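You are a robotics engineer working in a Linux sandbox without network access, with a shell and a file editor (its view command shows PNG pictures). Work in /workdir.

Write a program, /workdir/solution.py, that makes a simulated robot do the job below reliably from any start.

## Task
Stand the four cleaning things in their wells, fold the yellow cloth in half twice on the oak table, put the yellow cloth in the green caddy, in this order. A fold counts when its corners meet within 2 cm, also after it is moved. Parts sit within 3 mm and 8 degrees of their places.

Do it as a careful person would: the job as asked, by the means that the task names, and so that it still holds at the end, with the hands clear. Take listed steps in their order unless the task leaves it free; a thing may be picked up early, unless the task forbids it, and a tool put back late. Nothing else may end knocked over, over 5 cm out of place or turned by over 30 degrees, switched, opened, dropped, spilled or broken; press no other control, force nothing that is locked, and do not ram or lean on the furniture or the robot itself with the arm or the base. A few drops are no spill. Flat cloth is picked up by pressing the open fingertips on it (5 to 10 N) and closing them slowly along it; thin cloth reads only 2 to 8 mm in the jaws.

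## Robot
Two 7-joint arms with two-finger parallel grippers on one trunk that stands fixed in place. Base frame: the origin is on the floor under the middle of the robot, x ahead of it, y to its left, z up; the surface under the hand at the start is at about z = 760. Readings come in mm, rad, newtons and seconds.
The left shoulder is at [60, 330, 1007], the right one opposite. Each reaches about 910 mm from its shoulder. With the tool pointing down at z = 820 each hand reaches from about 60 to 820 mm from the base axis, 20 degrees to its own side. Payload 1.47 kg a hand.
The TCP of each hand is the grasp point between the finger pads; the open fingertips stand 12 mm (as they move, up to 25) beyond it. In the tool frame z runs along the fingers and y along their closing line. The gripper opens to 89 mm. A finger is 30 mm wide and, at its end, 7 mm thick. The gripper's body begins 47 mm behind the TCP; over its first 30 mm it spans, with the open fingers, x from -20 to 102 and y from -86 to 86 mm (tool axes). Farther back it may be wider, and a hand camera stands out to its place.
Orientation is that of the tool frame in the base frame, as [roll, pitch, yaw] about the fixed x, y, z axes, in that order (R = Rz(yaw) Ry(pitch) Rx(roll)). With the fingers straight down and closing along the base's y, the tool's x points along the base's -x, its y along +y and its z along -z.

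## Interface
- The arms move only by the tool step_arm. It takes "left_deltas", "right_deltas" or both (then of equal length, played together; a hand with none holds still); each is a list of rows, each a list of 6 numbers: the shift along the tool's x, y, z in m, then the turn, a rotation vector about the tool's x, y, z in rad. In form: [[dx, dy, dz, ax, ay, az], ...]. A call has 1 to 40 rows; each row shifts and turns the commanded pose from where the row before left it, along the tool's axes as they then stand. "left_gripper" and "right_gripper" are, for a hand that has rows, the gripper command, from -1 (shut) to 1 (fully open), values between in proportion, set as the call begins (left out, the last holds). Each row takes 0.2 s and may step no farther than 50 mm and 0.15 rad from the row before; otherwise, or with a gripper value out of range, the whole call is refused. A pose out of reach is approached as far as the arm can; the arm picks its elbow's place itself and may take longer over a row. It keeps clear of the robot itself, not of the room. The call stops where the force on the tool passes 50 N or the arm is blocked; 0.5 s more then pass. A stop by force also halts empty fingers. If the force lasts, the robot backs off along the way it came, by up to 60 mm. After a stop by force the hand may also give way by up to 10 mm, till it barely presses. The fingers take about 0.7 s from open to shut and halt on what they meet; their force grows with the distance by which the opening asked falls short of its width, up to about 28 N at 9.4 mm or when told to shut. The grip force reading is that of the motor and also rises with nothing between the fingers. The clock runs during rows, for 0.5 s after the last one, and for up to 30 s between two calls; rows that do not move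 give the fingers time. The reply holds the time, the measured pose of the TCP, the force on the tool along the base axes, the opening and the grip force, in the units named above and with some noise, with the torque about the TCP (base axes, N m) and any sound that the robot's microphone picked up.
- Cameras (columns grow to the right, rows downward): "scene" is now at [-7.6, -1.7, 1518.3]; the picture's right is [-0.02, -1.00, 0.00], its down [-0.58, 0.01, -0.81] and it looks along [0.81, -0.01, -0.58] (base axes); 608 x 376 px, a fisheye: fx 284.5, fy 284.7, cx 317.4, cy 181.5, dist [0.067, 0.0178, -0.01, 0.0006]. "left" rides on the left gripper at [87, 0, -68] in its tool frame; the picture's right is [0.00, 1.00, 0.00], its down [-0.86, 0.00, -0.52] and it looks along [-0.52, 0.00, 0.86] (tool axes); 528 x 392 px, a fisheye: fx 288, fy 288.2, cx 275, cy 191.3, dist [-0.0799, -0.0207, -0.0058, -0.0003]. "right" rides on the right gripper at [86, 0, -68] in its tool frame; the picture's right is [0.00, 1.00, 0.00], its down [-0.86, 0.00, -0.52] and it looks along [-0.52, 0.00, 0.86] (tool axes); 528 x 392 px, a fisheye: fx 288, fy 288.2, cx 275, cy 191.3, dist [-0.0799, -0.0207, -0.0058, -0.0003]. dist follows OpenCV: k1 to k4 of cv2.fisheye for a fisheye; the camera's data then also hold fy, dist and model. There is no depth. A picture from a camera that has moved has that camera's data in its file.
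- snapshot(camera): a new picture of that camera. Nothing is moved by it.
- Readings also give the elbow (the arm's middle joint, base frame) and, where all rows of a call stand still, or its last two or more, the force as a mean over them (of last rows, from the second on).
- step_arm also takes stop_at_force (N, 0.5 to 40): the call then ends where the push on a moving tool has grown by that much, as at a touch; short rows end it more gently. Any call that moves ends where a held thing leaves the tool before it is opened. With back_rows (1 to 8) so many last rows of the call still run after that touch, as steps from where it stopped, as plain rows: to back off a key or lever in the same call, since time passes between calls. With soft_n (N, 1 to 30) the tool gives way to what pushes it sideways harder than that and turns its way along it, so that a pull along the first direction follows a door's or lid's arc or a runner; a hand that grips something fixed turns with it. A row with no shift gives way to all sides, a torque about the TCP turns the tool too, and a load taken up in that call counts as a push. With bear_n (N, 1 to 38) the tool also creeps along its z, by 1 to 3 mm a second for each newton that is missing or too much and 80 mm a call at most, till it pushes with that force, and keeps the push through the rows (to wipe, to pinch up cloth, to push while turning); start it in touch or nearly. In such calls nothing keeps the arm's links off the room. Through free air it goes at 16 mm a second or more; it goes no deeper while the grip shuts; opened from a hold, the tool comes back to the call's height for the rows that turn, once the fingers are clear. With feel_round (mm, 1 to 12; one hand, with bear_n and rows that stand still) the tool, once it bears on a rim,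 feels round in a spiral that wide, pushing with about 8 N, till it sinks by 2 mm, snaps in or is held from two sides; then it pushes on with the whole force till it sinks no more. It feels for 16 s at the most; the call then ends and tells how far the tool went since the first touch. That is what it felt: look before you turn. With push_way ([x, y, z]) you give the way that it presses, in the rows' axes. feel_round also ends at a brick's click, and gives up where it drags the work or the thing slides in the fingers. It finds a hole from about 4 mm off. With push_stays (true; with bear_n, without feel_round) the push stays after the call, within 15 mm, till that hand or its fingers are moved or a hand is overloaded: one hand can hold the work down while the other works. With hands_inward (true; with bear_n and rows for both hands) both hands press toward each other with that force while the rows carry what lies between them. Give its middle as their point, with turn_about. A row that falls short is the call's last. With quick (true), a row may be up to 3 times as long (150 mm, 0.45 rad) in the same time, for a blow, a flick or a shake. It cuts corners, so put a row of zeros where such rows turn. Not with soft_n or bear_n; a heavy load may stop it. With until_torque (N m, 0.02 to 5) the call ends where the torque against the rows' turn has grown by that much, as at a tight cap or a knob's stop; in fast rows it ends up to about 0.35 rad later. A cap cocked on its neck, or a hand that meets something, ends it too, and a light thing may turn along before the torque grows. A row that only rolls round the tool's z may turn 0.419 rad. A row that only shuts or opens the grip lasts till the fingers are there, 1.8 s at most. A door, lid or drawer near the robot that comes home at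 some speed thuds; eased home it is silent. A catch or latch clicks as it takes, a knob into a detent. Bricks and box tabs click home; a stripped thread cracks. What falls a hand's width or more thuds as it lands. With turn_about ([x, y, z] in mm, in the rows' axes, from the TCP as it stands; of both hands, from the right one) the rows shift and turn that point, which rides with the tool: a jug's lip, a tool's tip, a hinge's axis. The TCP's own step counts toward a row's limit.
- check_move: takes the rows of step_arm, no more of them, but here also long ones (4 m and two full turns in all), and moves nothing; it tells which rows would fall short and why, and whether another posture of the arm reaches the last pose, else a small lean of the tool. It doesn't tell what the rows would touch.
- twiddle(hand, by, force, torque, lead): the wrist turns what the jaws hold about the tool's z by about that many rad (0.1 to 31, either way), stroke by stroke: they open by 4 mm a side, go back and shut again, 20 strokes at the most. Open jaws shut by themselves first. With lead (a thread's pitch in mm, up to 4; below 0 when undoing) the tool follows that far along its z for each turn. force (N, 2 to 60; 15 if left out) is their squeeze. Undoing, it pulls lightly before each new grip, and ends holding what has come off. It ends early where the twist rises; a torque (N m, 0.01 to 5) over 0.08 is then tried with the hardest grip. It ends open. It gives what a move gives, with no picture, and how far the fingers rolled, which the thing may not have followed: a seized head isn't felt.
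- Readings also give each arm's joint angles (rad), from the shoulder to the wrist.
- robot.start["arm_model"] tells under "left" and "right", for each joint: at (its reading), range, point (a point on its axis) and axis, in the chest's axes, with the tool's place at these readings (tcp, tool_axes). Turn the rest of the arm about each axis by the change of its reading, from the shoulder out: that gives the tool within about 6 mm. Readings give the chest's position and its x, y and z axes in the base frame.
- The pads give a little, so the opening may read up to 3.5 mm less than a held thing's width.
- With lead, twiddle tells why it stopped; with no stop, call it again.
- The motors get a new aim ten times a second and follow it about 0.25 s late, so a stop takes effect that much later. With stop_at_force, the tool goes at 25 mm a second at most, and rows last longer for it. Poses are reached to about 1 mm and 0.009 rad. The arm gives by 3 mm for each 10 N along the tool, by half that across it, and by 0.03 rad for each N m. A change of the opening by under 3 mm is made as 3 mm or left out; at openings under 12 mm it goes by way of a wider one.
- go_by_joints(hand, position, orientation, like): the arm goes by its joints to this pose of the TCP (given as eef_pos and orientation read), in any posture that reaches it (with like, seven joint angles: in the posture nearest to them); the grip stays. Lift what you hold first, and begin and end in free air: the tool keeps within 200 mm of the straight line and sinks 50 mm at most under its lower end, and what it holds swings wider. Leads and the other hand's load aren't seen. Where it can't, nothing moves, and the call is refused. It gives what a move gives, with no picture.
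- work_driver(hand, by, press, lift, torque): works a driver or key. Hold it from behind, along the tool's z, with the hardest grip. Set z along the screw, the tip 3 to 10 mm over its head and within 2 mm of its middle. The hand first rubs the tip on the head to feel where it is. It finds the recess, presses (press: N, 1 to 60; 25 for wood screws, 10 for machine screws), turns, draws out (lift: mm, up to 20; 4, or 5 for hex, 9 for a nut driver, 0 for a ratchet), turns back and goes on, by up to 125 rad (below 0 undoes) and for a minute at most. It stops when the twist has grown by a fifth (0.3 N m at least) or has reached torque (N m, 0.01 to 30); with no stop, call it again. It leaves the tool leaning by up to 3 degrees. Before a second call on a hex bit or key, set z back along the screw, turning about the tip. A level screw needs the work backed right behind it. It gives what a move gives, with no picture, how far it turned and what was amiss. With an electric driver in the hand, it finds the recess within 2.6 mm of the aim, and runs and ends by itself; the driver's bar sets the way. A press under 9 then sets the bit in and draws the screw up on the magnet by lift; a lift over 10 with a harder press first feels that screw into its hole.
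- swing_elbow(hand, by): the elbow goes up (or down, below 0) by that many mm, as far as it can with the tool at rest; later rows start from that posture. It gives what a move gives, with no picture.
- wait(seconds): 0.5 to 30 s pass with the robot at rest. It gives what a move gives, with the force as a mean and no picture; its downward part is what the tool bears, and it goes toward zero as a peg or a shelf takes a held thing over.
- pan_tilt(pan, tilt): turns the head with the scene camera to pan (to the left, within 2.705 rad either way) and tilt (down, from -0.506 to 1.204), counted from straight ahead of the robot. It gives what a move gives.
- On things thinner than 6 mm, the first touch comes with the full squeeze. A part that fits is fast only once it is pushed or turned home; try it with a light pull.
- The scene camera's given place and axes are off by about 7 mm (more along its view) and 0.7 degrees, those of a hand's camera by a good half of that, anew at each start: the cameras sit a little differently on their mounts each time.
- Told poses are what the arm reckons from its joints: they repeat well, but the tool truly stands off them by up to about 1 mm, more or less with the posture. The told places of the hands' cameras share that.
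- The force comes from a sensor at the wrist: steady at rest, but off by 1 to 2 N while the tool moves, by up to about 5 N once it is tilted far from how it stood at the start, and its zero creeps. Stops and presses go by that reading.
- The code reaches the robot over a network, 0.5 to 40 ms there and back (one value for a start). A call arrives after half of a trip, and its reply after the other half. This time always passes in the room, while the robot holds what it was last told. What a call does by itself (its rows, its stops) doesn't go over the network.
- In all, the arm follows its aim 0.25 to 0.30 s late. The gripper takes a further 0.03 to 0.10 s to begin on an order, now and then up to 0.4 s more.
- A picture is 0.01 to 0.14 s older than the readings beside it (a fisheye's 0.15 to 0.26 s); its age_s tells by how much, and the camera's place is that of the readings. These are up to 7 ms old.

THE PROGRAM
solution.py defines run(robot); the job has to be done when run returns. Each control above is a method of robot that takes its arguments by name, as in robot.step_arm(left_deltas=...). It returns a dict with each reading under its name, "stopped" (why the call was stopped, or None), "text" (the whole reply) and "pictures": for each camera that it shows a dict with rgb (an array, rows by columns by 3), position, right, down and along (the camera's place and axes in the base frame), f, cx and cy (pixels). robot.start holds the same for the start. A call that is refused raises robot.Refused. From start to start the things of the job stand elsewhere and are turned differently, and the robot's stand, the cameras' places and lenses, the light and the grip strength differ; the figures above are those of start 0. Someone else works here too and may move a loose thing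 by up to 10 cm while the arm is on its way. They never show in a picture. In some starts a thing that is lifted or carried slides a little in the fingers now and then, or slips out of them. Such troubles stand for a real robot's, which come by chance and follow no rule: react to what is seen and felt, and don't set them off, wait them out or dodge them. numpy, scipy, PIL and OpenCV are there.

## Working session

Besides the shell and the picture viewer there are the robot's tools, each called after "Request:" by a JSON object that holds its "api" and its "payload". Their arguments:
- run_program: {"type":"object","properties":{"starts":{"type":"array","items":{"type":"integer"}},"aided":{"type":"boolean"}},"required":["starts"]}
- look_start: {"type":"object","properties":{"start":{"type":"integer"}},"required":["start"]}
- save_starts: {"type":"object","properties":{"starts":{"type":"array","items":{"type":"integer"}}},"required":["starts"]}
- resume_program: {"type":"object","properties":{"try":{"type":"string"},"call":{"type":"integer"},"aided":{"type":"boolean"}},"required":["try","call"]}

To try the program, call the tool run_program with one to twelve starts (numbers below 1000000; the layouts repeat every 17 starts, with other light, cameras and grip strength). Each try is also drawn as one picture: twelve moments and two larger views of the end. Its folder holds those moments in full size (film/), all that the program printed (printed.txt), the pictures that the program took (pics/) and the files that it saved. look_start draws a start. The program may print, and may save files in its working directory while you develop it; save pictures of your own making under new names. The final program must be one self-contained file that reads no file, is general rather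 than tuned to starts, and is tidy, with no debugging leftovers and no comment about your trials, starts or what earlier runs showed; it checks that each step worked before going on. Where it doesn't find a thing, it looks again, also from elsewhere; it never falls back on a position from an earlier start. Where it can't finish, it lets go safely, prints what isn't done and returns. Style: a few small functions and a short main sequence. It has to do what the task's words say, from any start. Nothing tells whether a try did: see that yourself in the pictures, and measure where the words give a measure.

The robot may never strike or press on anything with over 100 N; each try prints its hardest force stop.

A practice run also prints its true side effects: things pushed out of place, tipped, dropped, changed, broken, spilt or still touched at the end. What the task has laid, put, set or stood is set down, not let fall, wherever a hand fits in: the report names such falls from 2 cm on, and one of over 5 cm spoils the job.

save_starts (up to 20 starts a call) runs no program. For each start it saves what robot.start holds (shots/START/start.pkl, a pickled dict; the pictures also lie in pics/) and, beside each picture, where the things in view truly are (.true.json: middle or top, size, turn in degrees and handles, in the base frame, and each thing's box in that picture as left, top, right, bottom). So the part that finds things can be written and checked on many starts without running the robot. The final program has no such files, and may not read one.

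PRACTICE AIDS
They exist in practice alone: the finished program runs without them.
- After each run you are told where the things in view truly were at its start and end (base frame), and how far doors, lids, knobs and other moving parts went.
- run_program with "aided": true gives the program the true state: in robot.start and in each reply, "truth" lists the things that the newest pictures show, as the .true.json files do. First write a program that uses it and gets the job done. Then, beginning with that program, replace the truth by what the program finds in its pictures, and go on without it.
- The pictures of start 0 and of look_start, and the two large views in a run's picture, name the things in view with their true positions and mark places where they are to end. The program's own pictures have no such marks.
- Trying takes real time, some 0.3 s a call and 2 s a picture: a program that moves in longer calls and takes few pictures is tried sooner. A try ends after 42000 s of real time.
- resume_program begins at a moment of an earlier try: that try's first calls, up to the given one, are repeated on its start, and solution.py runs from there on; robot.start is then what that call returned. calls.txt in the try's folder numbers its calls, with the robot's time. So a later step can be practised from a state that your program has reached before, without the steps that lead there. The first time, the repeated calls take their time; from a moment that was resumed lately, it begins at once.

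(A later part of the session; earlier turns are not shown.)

View /workdir/v/a.png

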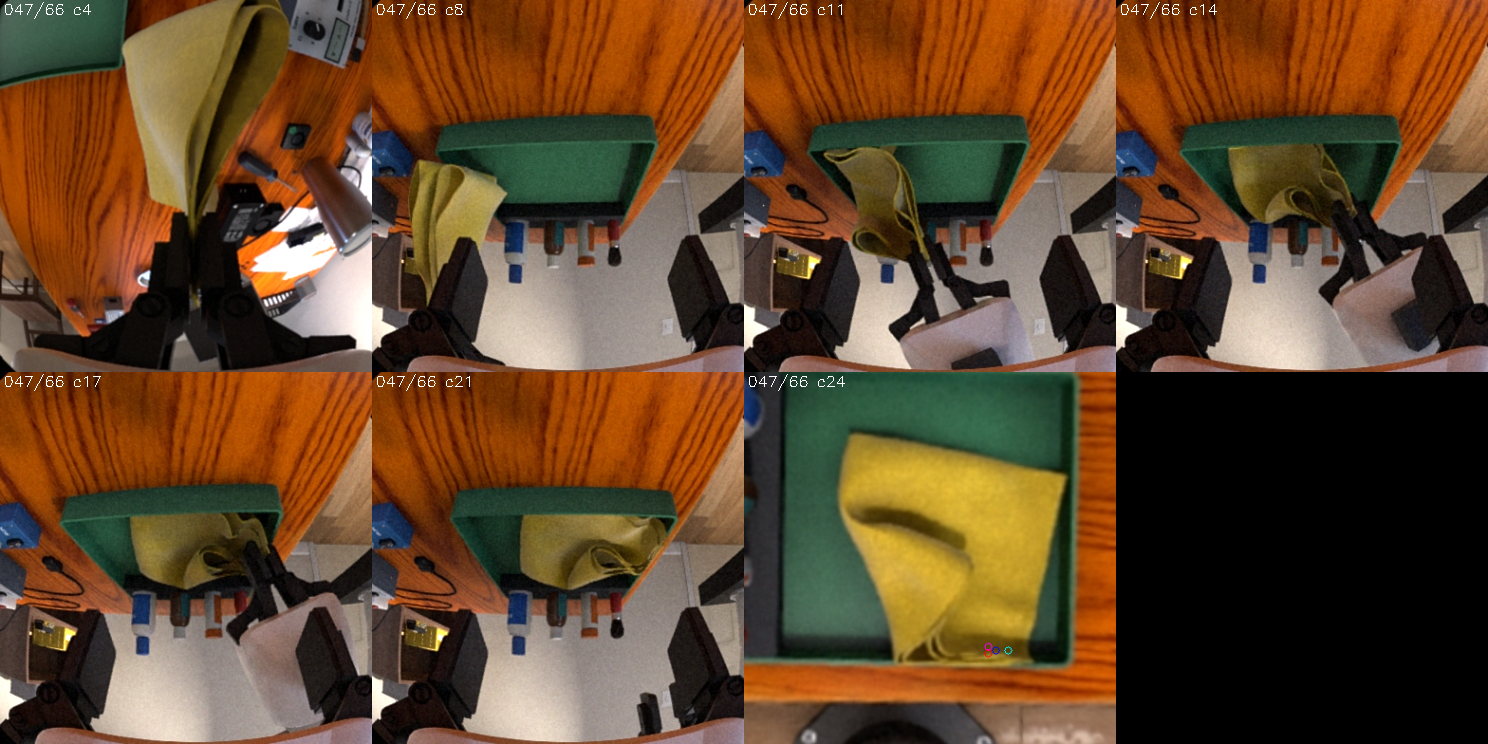

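```bash
cd /workdir && ls && ls dev && wc -l src/*
```

```text
__pycache__
dev
lg.py
mk.sh
mkr.sh
mont.py
pics
runs
shots
solution.py
src
start0
summ.py
tops.py
v
v.sh
a34.py
a35.py
a36.py
a37.py
a38.py
a39.py
a40.py
a41.py
b2.py
base.py
cal.py
cam.py
e1.py
e10.py
e11.py
e12.py
e13.py
e14.py
e15.py
e16.py
e17.py
e18.py
e19.py
e2.py
e20.py
e21.py
e22.py
e23.py
e3.py
e4.py
e5.py
e6.py
e7.py
e8.py
e9.py
folds.py
ik.py
l3.py
l4.py
l5.py
l6.py
l7.py
m1.py
m2.py
m3.py
m4.py
m5.py
mkres.py
mounts.pkl
multi.py
off.py
r1.py
r2.py
r3.py
r4.py
raw.py
res.py
rr.py
shim.py
t1.py
t10.py
t11.py
t12.py
t13.py
t14.py
t15.py
t16.py
t17.py
t18.py
t19.py
t2.py
t20.py
t21.py
t22.py
t23.py
t24.py
t25.py
t26.py
t3.py
t4.py
t5.py
t6.py
t7.py
t8.py
t9.py
tops.py
wrap.py
  291 src/p1.py
  141 src/p2.py
  175 src/p3.py
   77 src/p4.py
  361 src/p5.py
   37 src/p6.py
 1082 total
```

```bash
cd /workdir && cat src/p5.py src/p6.py
```

```text
# ---------------------------------------------------------------- handling the cloth

TIP = 24.5  # the shut fingertips, beyond the TCP
LEG = 116.5  # the cloth that is left on either side of a pinch at its middle
INSET = 36  # from the corners of the folded cloth to the grip that carries it


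def tips_at(hand, xy, height, yaw, lean=(0, 0), limit=620):
    """The pose with the shut fingertips at this height over the table."""
    return reaching(hand, at_height(xy, TABLE + height), yaw, lean, (0, 0, TIP), limit)


def tips_of(q):
    return q[:3] + TIP * tool_axes(q)[:, 2]


def setback(opening):
    """How far open fingertips stand behind shut ones."""
    return np.interp(opening, [35, 44, 67, 89], [0, .9, 4.9, 12])


def cloth_lane(bench):
    """The y of the middle of the bare lane, as near to both arms as can be, in which the cloth is worked."""
    rim = bench.caddy.point(*np.meshgrid([-126, 126], [-96, 96]))[..., 1].min()
    left = min(-60, rim - 22, *(bench.caddy.well(item)[1] - 100 for item in ITEMS))
    for y in np.arange(left - SIDE / 2, -450, -4):
        if np.sum(abs(bench.bare - y) < SIDE / 2 + 16) >= SIDE / 2 + 15:
            return y
    raise Failed('there is no room to spread the cloth')


def overlook(bench):
    """Looks down on the cloth with the right hand and returns its outline."""
    for aside in ((0, 0), (0, 0), (0, 0), (0, -200), (150, 0), (-100, 100)):
        centre = np.add(bench.cloth, aside)
        bench.arms.move({RIGHT: viewpoint(RIGHT, centre - [62, 0], 1160, -pi)}, opening=0)
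        outline = outline_in(bench.arms.look(RIGHT), centre)
        if outline is not None:
            bench.cloth = middle_of(outline)
            if norm((bench.cloth - centre) * [1, .3]) < 35:
                return outline
    raise Failed('the cloth is not to be seen')


def press_level(arms, hands, force):
    """Presses the open fingers down and tips each hand till both of its fingers bear alike."""
    def twist(hand):
        return tool_axes(arms.pose(hand))[:, 0] @ arms.read(hand, 'torque')
    free = {hand: twist(hand) for hand in hands}
    arms.stay(hands, 5, bear_n=force)
    for _ in range(3):
        uneven = {hand: twist(hand) - free[hand] for hand in hands}
        if all(abs(uneven[hand]) < .07 and arms.read(hand, 'contact_force')[2] > force / 2 for hand in hands):
            break
        arms.step({hand: [[0, 0, 0, .07 * uneven[hand], 0, 0], [0] * 6, [0] * 6] for hand in hands}, bear_n=force)


def slide(arms, start, yaw, way, opening=76):
    """Presses the right hand's open fingers on the cloth and slides it along a way of places and turns."""
    down = tips_at(RIGHT, start, 7 - setback(opening), yaw, limit=640)
    arms.move({RIGHT: tips_at(RIGHT, start, 70, yaw)}, {RIGHT: down}, opening=opening)
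    press_level(arms, [RIGHT], 6)
    q = arms.pose(RIGHT)
    arms.attempt(*({RIGHT: q + [*(xy - start), 0, turn, 0, 0]} for xy, turn in way), stride=20, bear_n=6)
    arms.lift([RIGHT], 70)


def pinch_place(hand, xy, yaw, opening):
    """The pose with both open fingertips on the table, leaning about the closing line if the arm needs it."""
    outward = heading(yaw) * np.sign(heading(yaw) @ (xy - SHOULDER[hand][:2]))
    for lean in np.arange(0, .6, .02):
        q = tips_at(hand, xy + min(8, 80 * lean) * outward, 15 * np.sin(lean) - setback(opening), yaw, lean * outward, 999)
        if stretch_of(hand, raised(q, 20)) < 640:
            break
    return q


def pinch(arms, places, opening, thickness=1.5):
    """Pinches up a ridge of cloth at each hand's place and tells whether all hands hold one this thick."""
    hands = list(places)
    arms.move({hand: reaching(hand, q[:3] + [0, 0, 60], q[3], q[4:], limit=642) for hand, q in places.items()},
              {hand: raised(q, 7) for hand, q in places.items()}, opening=opening)
    press_level(arms, hands, 8)
    arms.stay(hands, 2, bear_n=8, opening=0)
    arms.attempt({hand: raised(arms.pose(hand), 12) for hand in hands})
    return all(thickness < arms.read(hand, 'grip_width') < 7 for hand in hands)


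def unpinch(arms, hands, opening, onward=0):
    """Opens the fingers while they press on the cloth, which draws its ridge flat."""
    count = int(np.ceil(opening / 18))
    arms.stay(hands, 4, bear_n=7)
    for k in range(count):
        rows = {hand: [[*tool_axes(arms.pose(hand))[0] * onward / count / 3000, 0, 0, 0]] * 3 for hand in hands}
        arms.step(rows, opening=opening * (k + 1) / count, bear_n=7)
    arms.lift(hands, 50, stride=25)


def draw_taut(arms, holding_at, span):
    """Parts the hands, which hold the cloth between them, till it pulls. Returns a span just short of that."""
    def tension():
        return (arms.read(RIGHT, 'contact_force') - arms.read(LEFT, 'contact_force'))[1] / 2
    slack = tension()
    for span in np.arange(span + 7, SIDE + 20, 7):
        arms.move(holding_at(span))
        if tension() > slack + .6:
            return span - 5.5
    raise Failed('the cloth has slipped from a hand')


def fetch_heap(bench):
    """Slides the heap till the left hand can reach its corner. Returns its outline."""
    for _ in range(4):
        outline = overlook(bench)
        corners = heap_corners(outline)
        shift = np.minimum([bench.edge + 180, bench.lane + 110] - corners[LEFT], [0, 200])
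        if norm(corners[LEFT] - [30, 0] - SHOULDER[LEFT][:2]) < 725 or norm(shift) < 45:
            break
        corner, along = side_from(outline, corners[LEFT], 1)
        start = corner + 70 * along + 52 * turned(along, pi / 2)
        slide(bench.arms, start, wrap(angle(along), -1.5 * pi), [(start + shift, 0)], 60)
    return outline


def bare_corners(bench, outline):
    """Draws the heap's corners out from under pleats that lie across their hem. Returns its outline."""
    for hand in BOTH * 2:
        corner = heap_corners(outline)[hand]
        along = covered_hem(outline, corner, WAY[hand])
        if along is not None:
            out = np.maximum(corner - 40 * along, [bench.edge + 12, -np.inf])
            slide(bench.arms, corner + 2 * along, wrap(angle(along), -1.5 * pi, pi), [(out, 0)], 0)
            outline = overlook(bench)
    return outline


def take_corner(arms, hand, outline):
    """Pinches the side of the cloth next to a corner and tells whether that worked."""
    way, straight = WAY[hand], ACROSS if hand == LEFT else -pi / 2

    def place(inward, opening):
        yaw = straight + wrap(angle(along) - pi)
        return pinch_place(hand, corner + inward * along + 5 * turned(along, way * pi / 2), yaw, opening)
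    corner, along = side_from(outline, heap_corners(outline)[hand], way)
    for inward, opening in ((29, 42), (44, 50), (58, 50), (36, 56)):
        q = place(inward, opening)
        arms.move({hand: reaching(hand, q[:3] + [0, 0, 110], q[3], q[4:], limit=642)}, opening=opening)
        outline = outline_in(arms.look(hand), corner)
        if outline is None or norm(outline - corner, axis=1).min() > 30:
            return False
        near = outline[norm(outline - corner, axis=1) < 36]
        corner, along = side_from(outline, outermost(near, angle(along) - way * .75 * pi), way)
        if pinch(arms, {hand: place(inward, opening)}, opening):
            return True
        unpinch(arms, [hand], opening + 6)
    return False


def take_corners(bench):
    """Takes the heap by the two corners of its open hem."""
    arms = bench.arms
    for _ in range(3):
        outline = bare_corners(bench, fetch_heap(bench))
        arms.park(RIGHT)
        if take_corner(arms, LEFT, outline):
            q = arms.pose(LEFT)
            arms.move({LEFT: tips_at(LEFT, tips_of(q)[:2], 25, q[3], -.5 * heading(q[3]))})
            if take_corner(arms, RIGHT, outline):
                return
            arms.move({LEFT: q})
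            unpinch(arms, [LEFT], 48)
        arms.park(LEFT)
    raise Failed('its corners cannot be pinched')


def spread(bench):
    """Takes the heap up by two corners and draws it flat onto the table over the front edge."""
    arms = bench.arms

    def holding_at(x, span, height):
        lean = .15 * (height > 20)
        return {LEFT: tips_at(LEFT, (bench.edge + x, bench.lane + span / 2), height, ACROSS, (0, -lean)),
                RIGHT: tips_at(RIGHT, (bench.edge + x, bench.lane - span / 2), height, -pi / 2, (0, lean))}
    bench.lane = cloth_lane(bench)
    take_corners(bench)
    arms.lift(BOTH, 90, stride=30)
    arms.move(holding_at(60, 245, 285), stride=30)
    span = draw_taut(arms, lambda span: holding_at(60, span, 285), 245)
    arms.move(*(holding_at(x, span, height) for x, height in ((-50, 285), (-50, 90), (60, 35), (230, 22))), stride=35)
    arms.move(holding_at(238, span, 7), stride=12)
    unpinch(arms, BOTH, 36, 11)
    bench.cloth = (bench.edge + 135, bench.lane)
    arms.park(LEFT)


def pinch_middles(bench, thickness):
    """Pinches both sides of the flat cloth and tells whether each pinch is at the middle of its side."""
    def leg(hand):
        tips = tips_of(arms.pose(hand))[:2]
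        near = outline_in(arms.look(hand), tips - LEG * onward, 70)
        return 0 if near is None else (tips - outermost(near, WAY[hand] * .75 * pi)) @ onward
    arms, outline = bench.arms, overlook(bench)
    corners = outermost(outline, .75 * pi), outermost(outline, -.75 * pi)
    leftward = unit(corners[0] - corners[1])
    onward, places = turned(leftward, -pi / 2), {}
    if abs(norm(corners[0] - corners[1]) - SIDE) > 30:
        raise Failed('the cloth does not lie flat')
    for hand, corner, side in zip(BOTH, corners, (1, -1)):
        middle = outermost(outline[abs((outline - corner) @ onward - SIDE / 2) < 1], angle(side * leftward))
        places[hand] = pinch_place(hand, middle - 9 * side * leftward, ACROSS + angle(onward), 68)
    return pinch(arms, places, 68, thickness) and all(abs(leg(hand) - LEG) < 7.5 for hand in BOTH)


def fold_once(bench):
    """Lifts the flat cloth by the middles of its sides, so that it hangs double, and lays it down.

    A thick, double ridge is tried for first: it leaves a stiff crease that carries the next fold.
    """
    arms = bench.arms

    def holding_at(x, span, height):
        return {hand: tips_at(hand, (bench.edge + x, bench.lane + side * span / 2), height, ACROSS)
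                for hand, side in zip(BOTH, (1, -1))}
    for thickness in (3.05, 3.05, 3.05, 1.5, 1.5):
        if pinch_middles(bench, thickness):
            break
        unpinch(arms, BOTH, 80, np.clip(bench.edge + 145 - arms.pose(RIGHT)[0], -10, 25))
        arms.park(LEFT)
    else:
        raise Failed('its middle cannot be pinched')
    arms.move(holding_at(170, 252, 160), stride=25)
    span = draw_taut(arms, lambda span: holding_at(170, span, 160), 252)
    arms.move(holding_at(195, span, 128), stride=15)
    arms.move(*(holding_at(x, span, height) for x, height in ((145, 105), (90, 55), (45, 8))), stride=20)
    arms.stay(BOTH, opening=25)
    arms.lift(BOTH, 70, stride=25)
    bench.cloth = (bench.edge + 100, bench.lane)
    arms.park(LEFT)


def check_fold(outline, size):
    """Makes sure that the cloth is of the size that its folds should have left, and returns its box."""
    box = outline is not None and box_of(outline)
    if not box or abs(box.size - size).max() > 30:
        raise Failed('the corners do not meet')
    return box


def turn_to_edge(bench, overhang, size):
    """Gives the folded cloth a quarter turn and slides its near end over the table's edge."""
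    box = check_fold(overlook(bench), size)
    length, turn = box.size[1] - 8, pi / 2 - box.yaw
    clear = np.array([bench.edge + length / 2 - 3, min(box.middle[1], bench.lane + SIDE / 2 - .56 * length - 5)])
    bench.cloth = np.array([bench.edge + length / 2 - overhang, bench.lane + 65])
    slide(bench.arms, box.middle, box.yaw - pi,
          [((box.middle + 2 * clear) / 3, .2 * turn), (clear, .45 * turn), (clear, turn), (bench.cloth, turn)])


def square_up(bench, overhang):
    """Slides the folded cloth till it overhangs the table squarely. Returns its near left corner."""
    for attempt in range(6):
        outline = overlook(bench)
        box, corner = box_of(outline), outermost(outline, .75 * pi)
        excess = bench.edge - overhang - outline[abs(outline[:, 1] - corner[1] + 28) < 20, 0].min()
        if abs(excess) < 4 + attempt / 2 and abs(box.yaw) < .06 + .02 * attempt:
            return corner
        slide(bench.arms, box.middle, box.yaw - pi / 2, [(box.middle + [excess + np.clip(excess, -4, 4), 0], -1.1 * box.yaw)])
    raise Failed('it cannot be brought to the edge')


def swing_of(bench):
    """How far the left hand has to point to the right to reach the cloth at the table's edge."""
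    return np.clip((bench.lane + 225) / 400, -.35, 0)


def pitched(bench, x, y, height, pitch):
    """The left hand by its fingertips, pitched down from level, with its closing line in the x-z plane."""
    level = tool_axes(pose((0, 0, 0), ACROSS + swing_of(bench), pi / 2 * heading(swing_of(bench))))
    axes = Rotation.from_rotvec([0, pitch, 0]).as_matrix() @ level
    return {LEFT: pose_of([x, y, TABLE + height] - TIP * axes[:, 2], axes, ACROSS)}


def scoop(bench, overhang, inset, thickness):
    """Grips the overhanging end of the folded cloth by its faces, with all of its layers.

    The overhang has to let a finger under without drooping. Returns the grip's x and y and its depth.
    """
    arms, x = bench.arms, bench.edge + 4.5 + 15 * swing_of(bench)
    for more in (0, 4, -3):
        corner = square_up(bench, overhang + more)
        y = corner[1] - inset
        way_in = [{LEFT: reaching(LEFT, (x - 25, y + 60, 960), ACROSS)}, pitched(bench, x - 50, y, 120, .45),
                  pitched(bench, x - 50, y, -2.5, .35), pitched(bench, x, y, -2.5, .35)]
        arms.park(RIGHT)
        arms.move(way_in[0], opening=50)
        arms.move(*way_in[1:], stride=30)
        arms.move(pitched(bench, x, y, 21.5, .35), stride=12)
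        arms.stay([LEFT], opening=0)
        if arms.read(LEFT, 'grip_width') > thickness:
            return x, y, x - corner[0] + 2
        arms.stay([LEFT], opening=50)
        arms.move(*way_in[::-1], stride=20)
        arms.park(LEFT)
        slide(arms, bench.cloth, -pi / 2, [(bench.cloth + [30, 0], 0)])
    raise Failed('its layers cannot be gripped')


def fold_again(bench):
    """Carries the near end of the folded strip over onto its far end."""
    arms = bench.arms
    turn_to_edge(bench, 26, (SIDE / 2, SIDE))
    x, y, depth = scoop(bench, 25, 52, 2.55)

    def stretch(back):
        return stretch_of(LEFT, pitched(bench, x + SIDE - back - 28 - 2 * depth, y, 20, 1.5)[LEFT])
    back = next((back for back in range(0, 70, 5) if stretch(back) < 625), 70)
    way = [(-back / 2, 35, .55), (-back - 15, 55, .7)] if back else []
    way += [(-back - 20 * (back > 0), 85, 1), (10 - back, 120, 1.3), (60 - back, 125, 1.5)]
    arms.move(*(pitched(bench, x + on, y, height, pitch) for on, height, pitch in way), stride=20)
    outline = outline_in(arms.look(LEFT), (x + 120, y))
    if outline is None or arms.read(LEFT, 'grip_width') < 1.2:
        raise Failed('it has slipped from the jaws')
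    far = outermost(outline, .25 * pi)
    x, y = far - [depth + 4, 48]
    arms.move(*(pitched(bench, x - short, y, height, 1.5) for short, height in ((55, 100), (15, 55), (0, 20))), stride=15)
    arms.stay([LEFT], opening=36)
    arms.move(pitched(bench, x + 8, y, 65, 1.4), stride=12)
    bench.cloth = far - SIDE / 4
    arms.park(LEFT)


def lay_in_tray(bench):
    """Lowers the hanging cloth into the tray, far side first, with the hand's camera turned from the wells."""
    def laying(on, height, lean=0):
        tray = bench.caddy.point(29)
        yaw = wrap(bench.caddy.yaw + pi, azimuth(LEFT, tray) - 2 * pi)
        way = heading(yaw + pi / 2)
        return {LEFT: tips_at(LEFT, tray + on * way + (SIDE / 4 - INSET) * heading(yaw), TRAY - TABLE + height, yaw, -lean * way, 640)}
    arms = bench.arms
    arms.move({LEFT: tips_at(LEFT, arms.pose(LEFT)[:2] + [0, 40], 270, ACROSS)}, laying(-40, 270), stride=30)
    bench.follow_caddy(arms.look(LEFT))
    arms.move(laying(-25, 230, .8), laying(-25, 150, .8), stride=25)
    arms.move(laying(0, 100, .8), laying(28, 50, .7), laying(50, 10, .45), stride=18)
    arms.stay([LEFT], opening=22)
    arms.move(laying(66, 24, .5), laying(85, 50, .5), laying(85, 170, .3), stride=15)


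def put_in_caddy(bench):
    """Takes the folded cloth by its open side, next to its corners, and lays it into the caddy."""
    look_at_caddy(bench)
    bench.arms.park(LEFT)
    turn_to_edge(bench, 23, SIDE / 2)
    x, y, _ = scoop(bench, 23, INSET, 4.15)
    bench.arms.move(*(pitched(bench, x + on, y, height, pitch)
                      for on, height, pitch in ((5, 60, .7), (35, 130, 1.2), (55, 200, 1.4))), stride=25)
    lay_in_tray(bench)
    outline = outline_in(look_at_caddy(bench), bench.caddy.point(29), 130, TRAY + 6)
    if norm(check_fold(outline, SIDE / 2).middle - bench.caddy.point(29)) > 35:
        raise Failed('it does not lie in the tray')


# ---------------------------------------------------------------- the job

STEPS = (('finding the things', Bench.look_over),
         ('standing the cleaning things in their wells', stand_items),
         ('spreading the cloth', spread),
         ('the first fold', fold_once),
         ('the second fold', fold_again),
         ('putting the cloth in the caddy', put_in_caddy))


def let_go(bench):
    """Sets down on the table whatever the hands still hold, and lifts them."""
    arms = bench.arms
    poses = {hand: arms.pose(hand) for hand in BOTH
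             if arms.read(hand, 'grip_width') > 1.2 and arms.read(hand, 'gripper_force') > 12}
    if poses:
        inward = max(max(0, bench.edge + 40 - q[0]) * (q[2] > CRUISE) for q in poses.values())
        over = {hand: q + [inward, 0, 0, 0, 0, 0] for hand, q in poses.items()}
        arms.attempt(over)
        arms.attempt({hand: raised(q, TABLE + 8 - tips_of(q)[2]) for hand, q in over.items()}, stride=15, stop_at_force=4)
        arms.stay(poses, opening=55)
    for hand in BOTH:
        arms.attempt({hand: raised(arms.pose(hand), max(0, 980 - arms.pose(hand)[2]))})


def run(robot):
    bench = Bench(Arms(robot))
    for k, (_, step) in enumerate(STEPS):
        try:
            step(bench)
        except (Failed, robot.Refused) as trouble:
            print(f'Not done: {", ".join(name for name, _ in STEPS[k:])} ({trouble}).')
            let_go(bench)
            return
    print('Done.')
```

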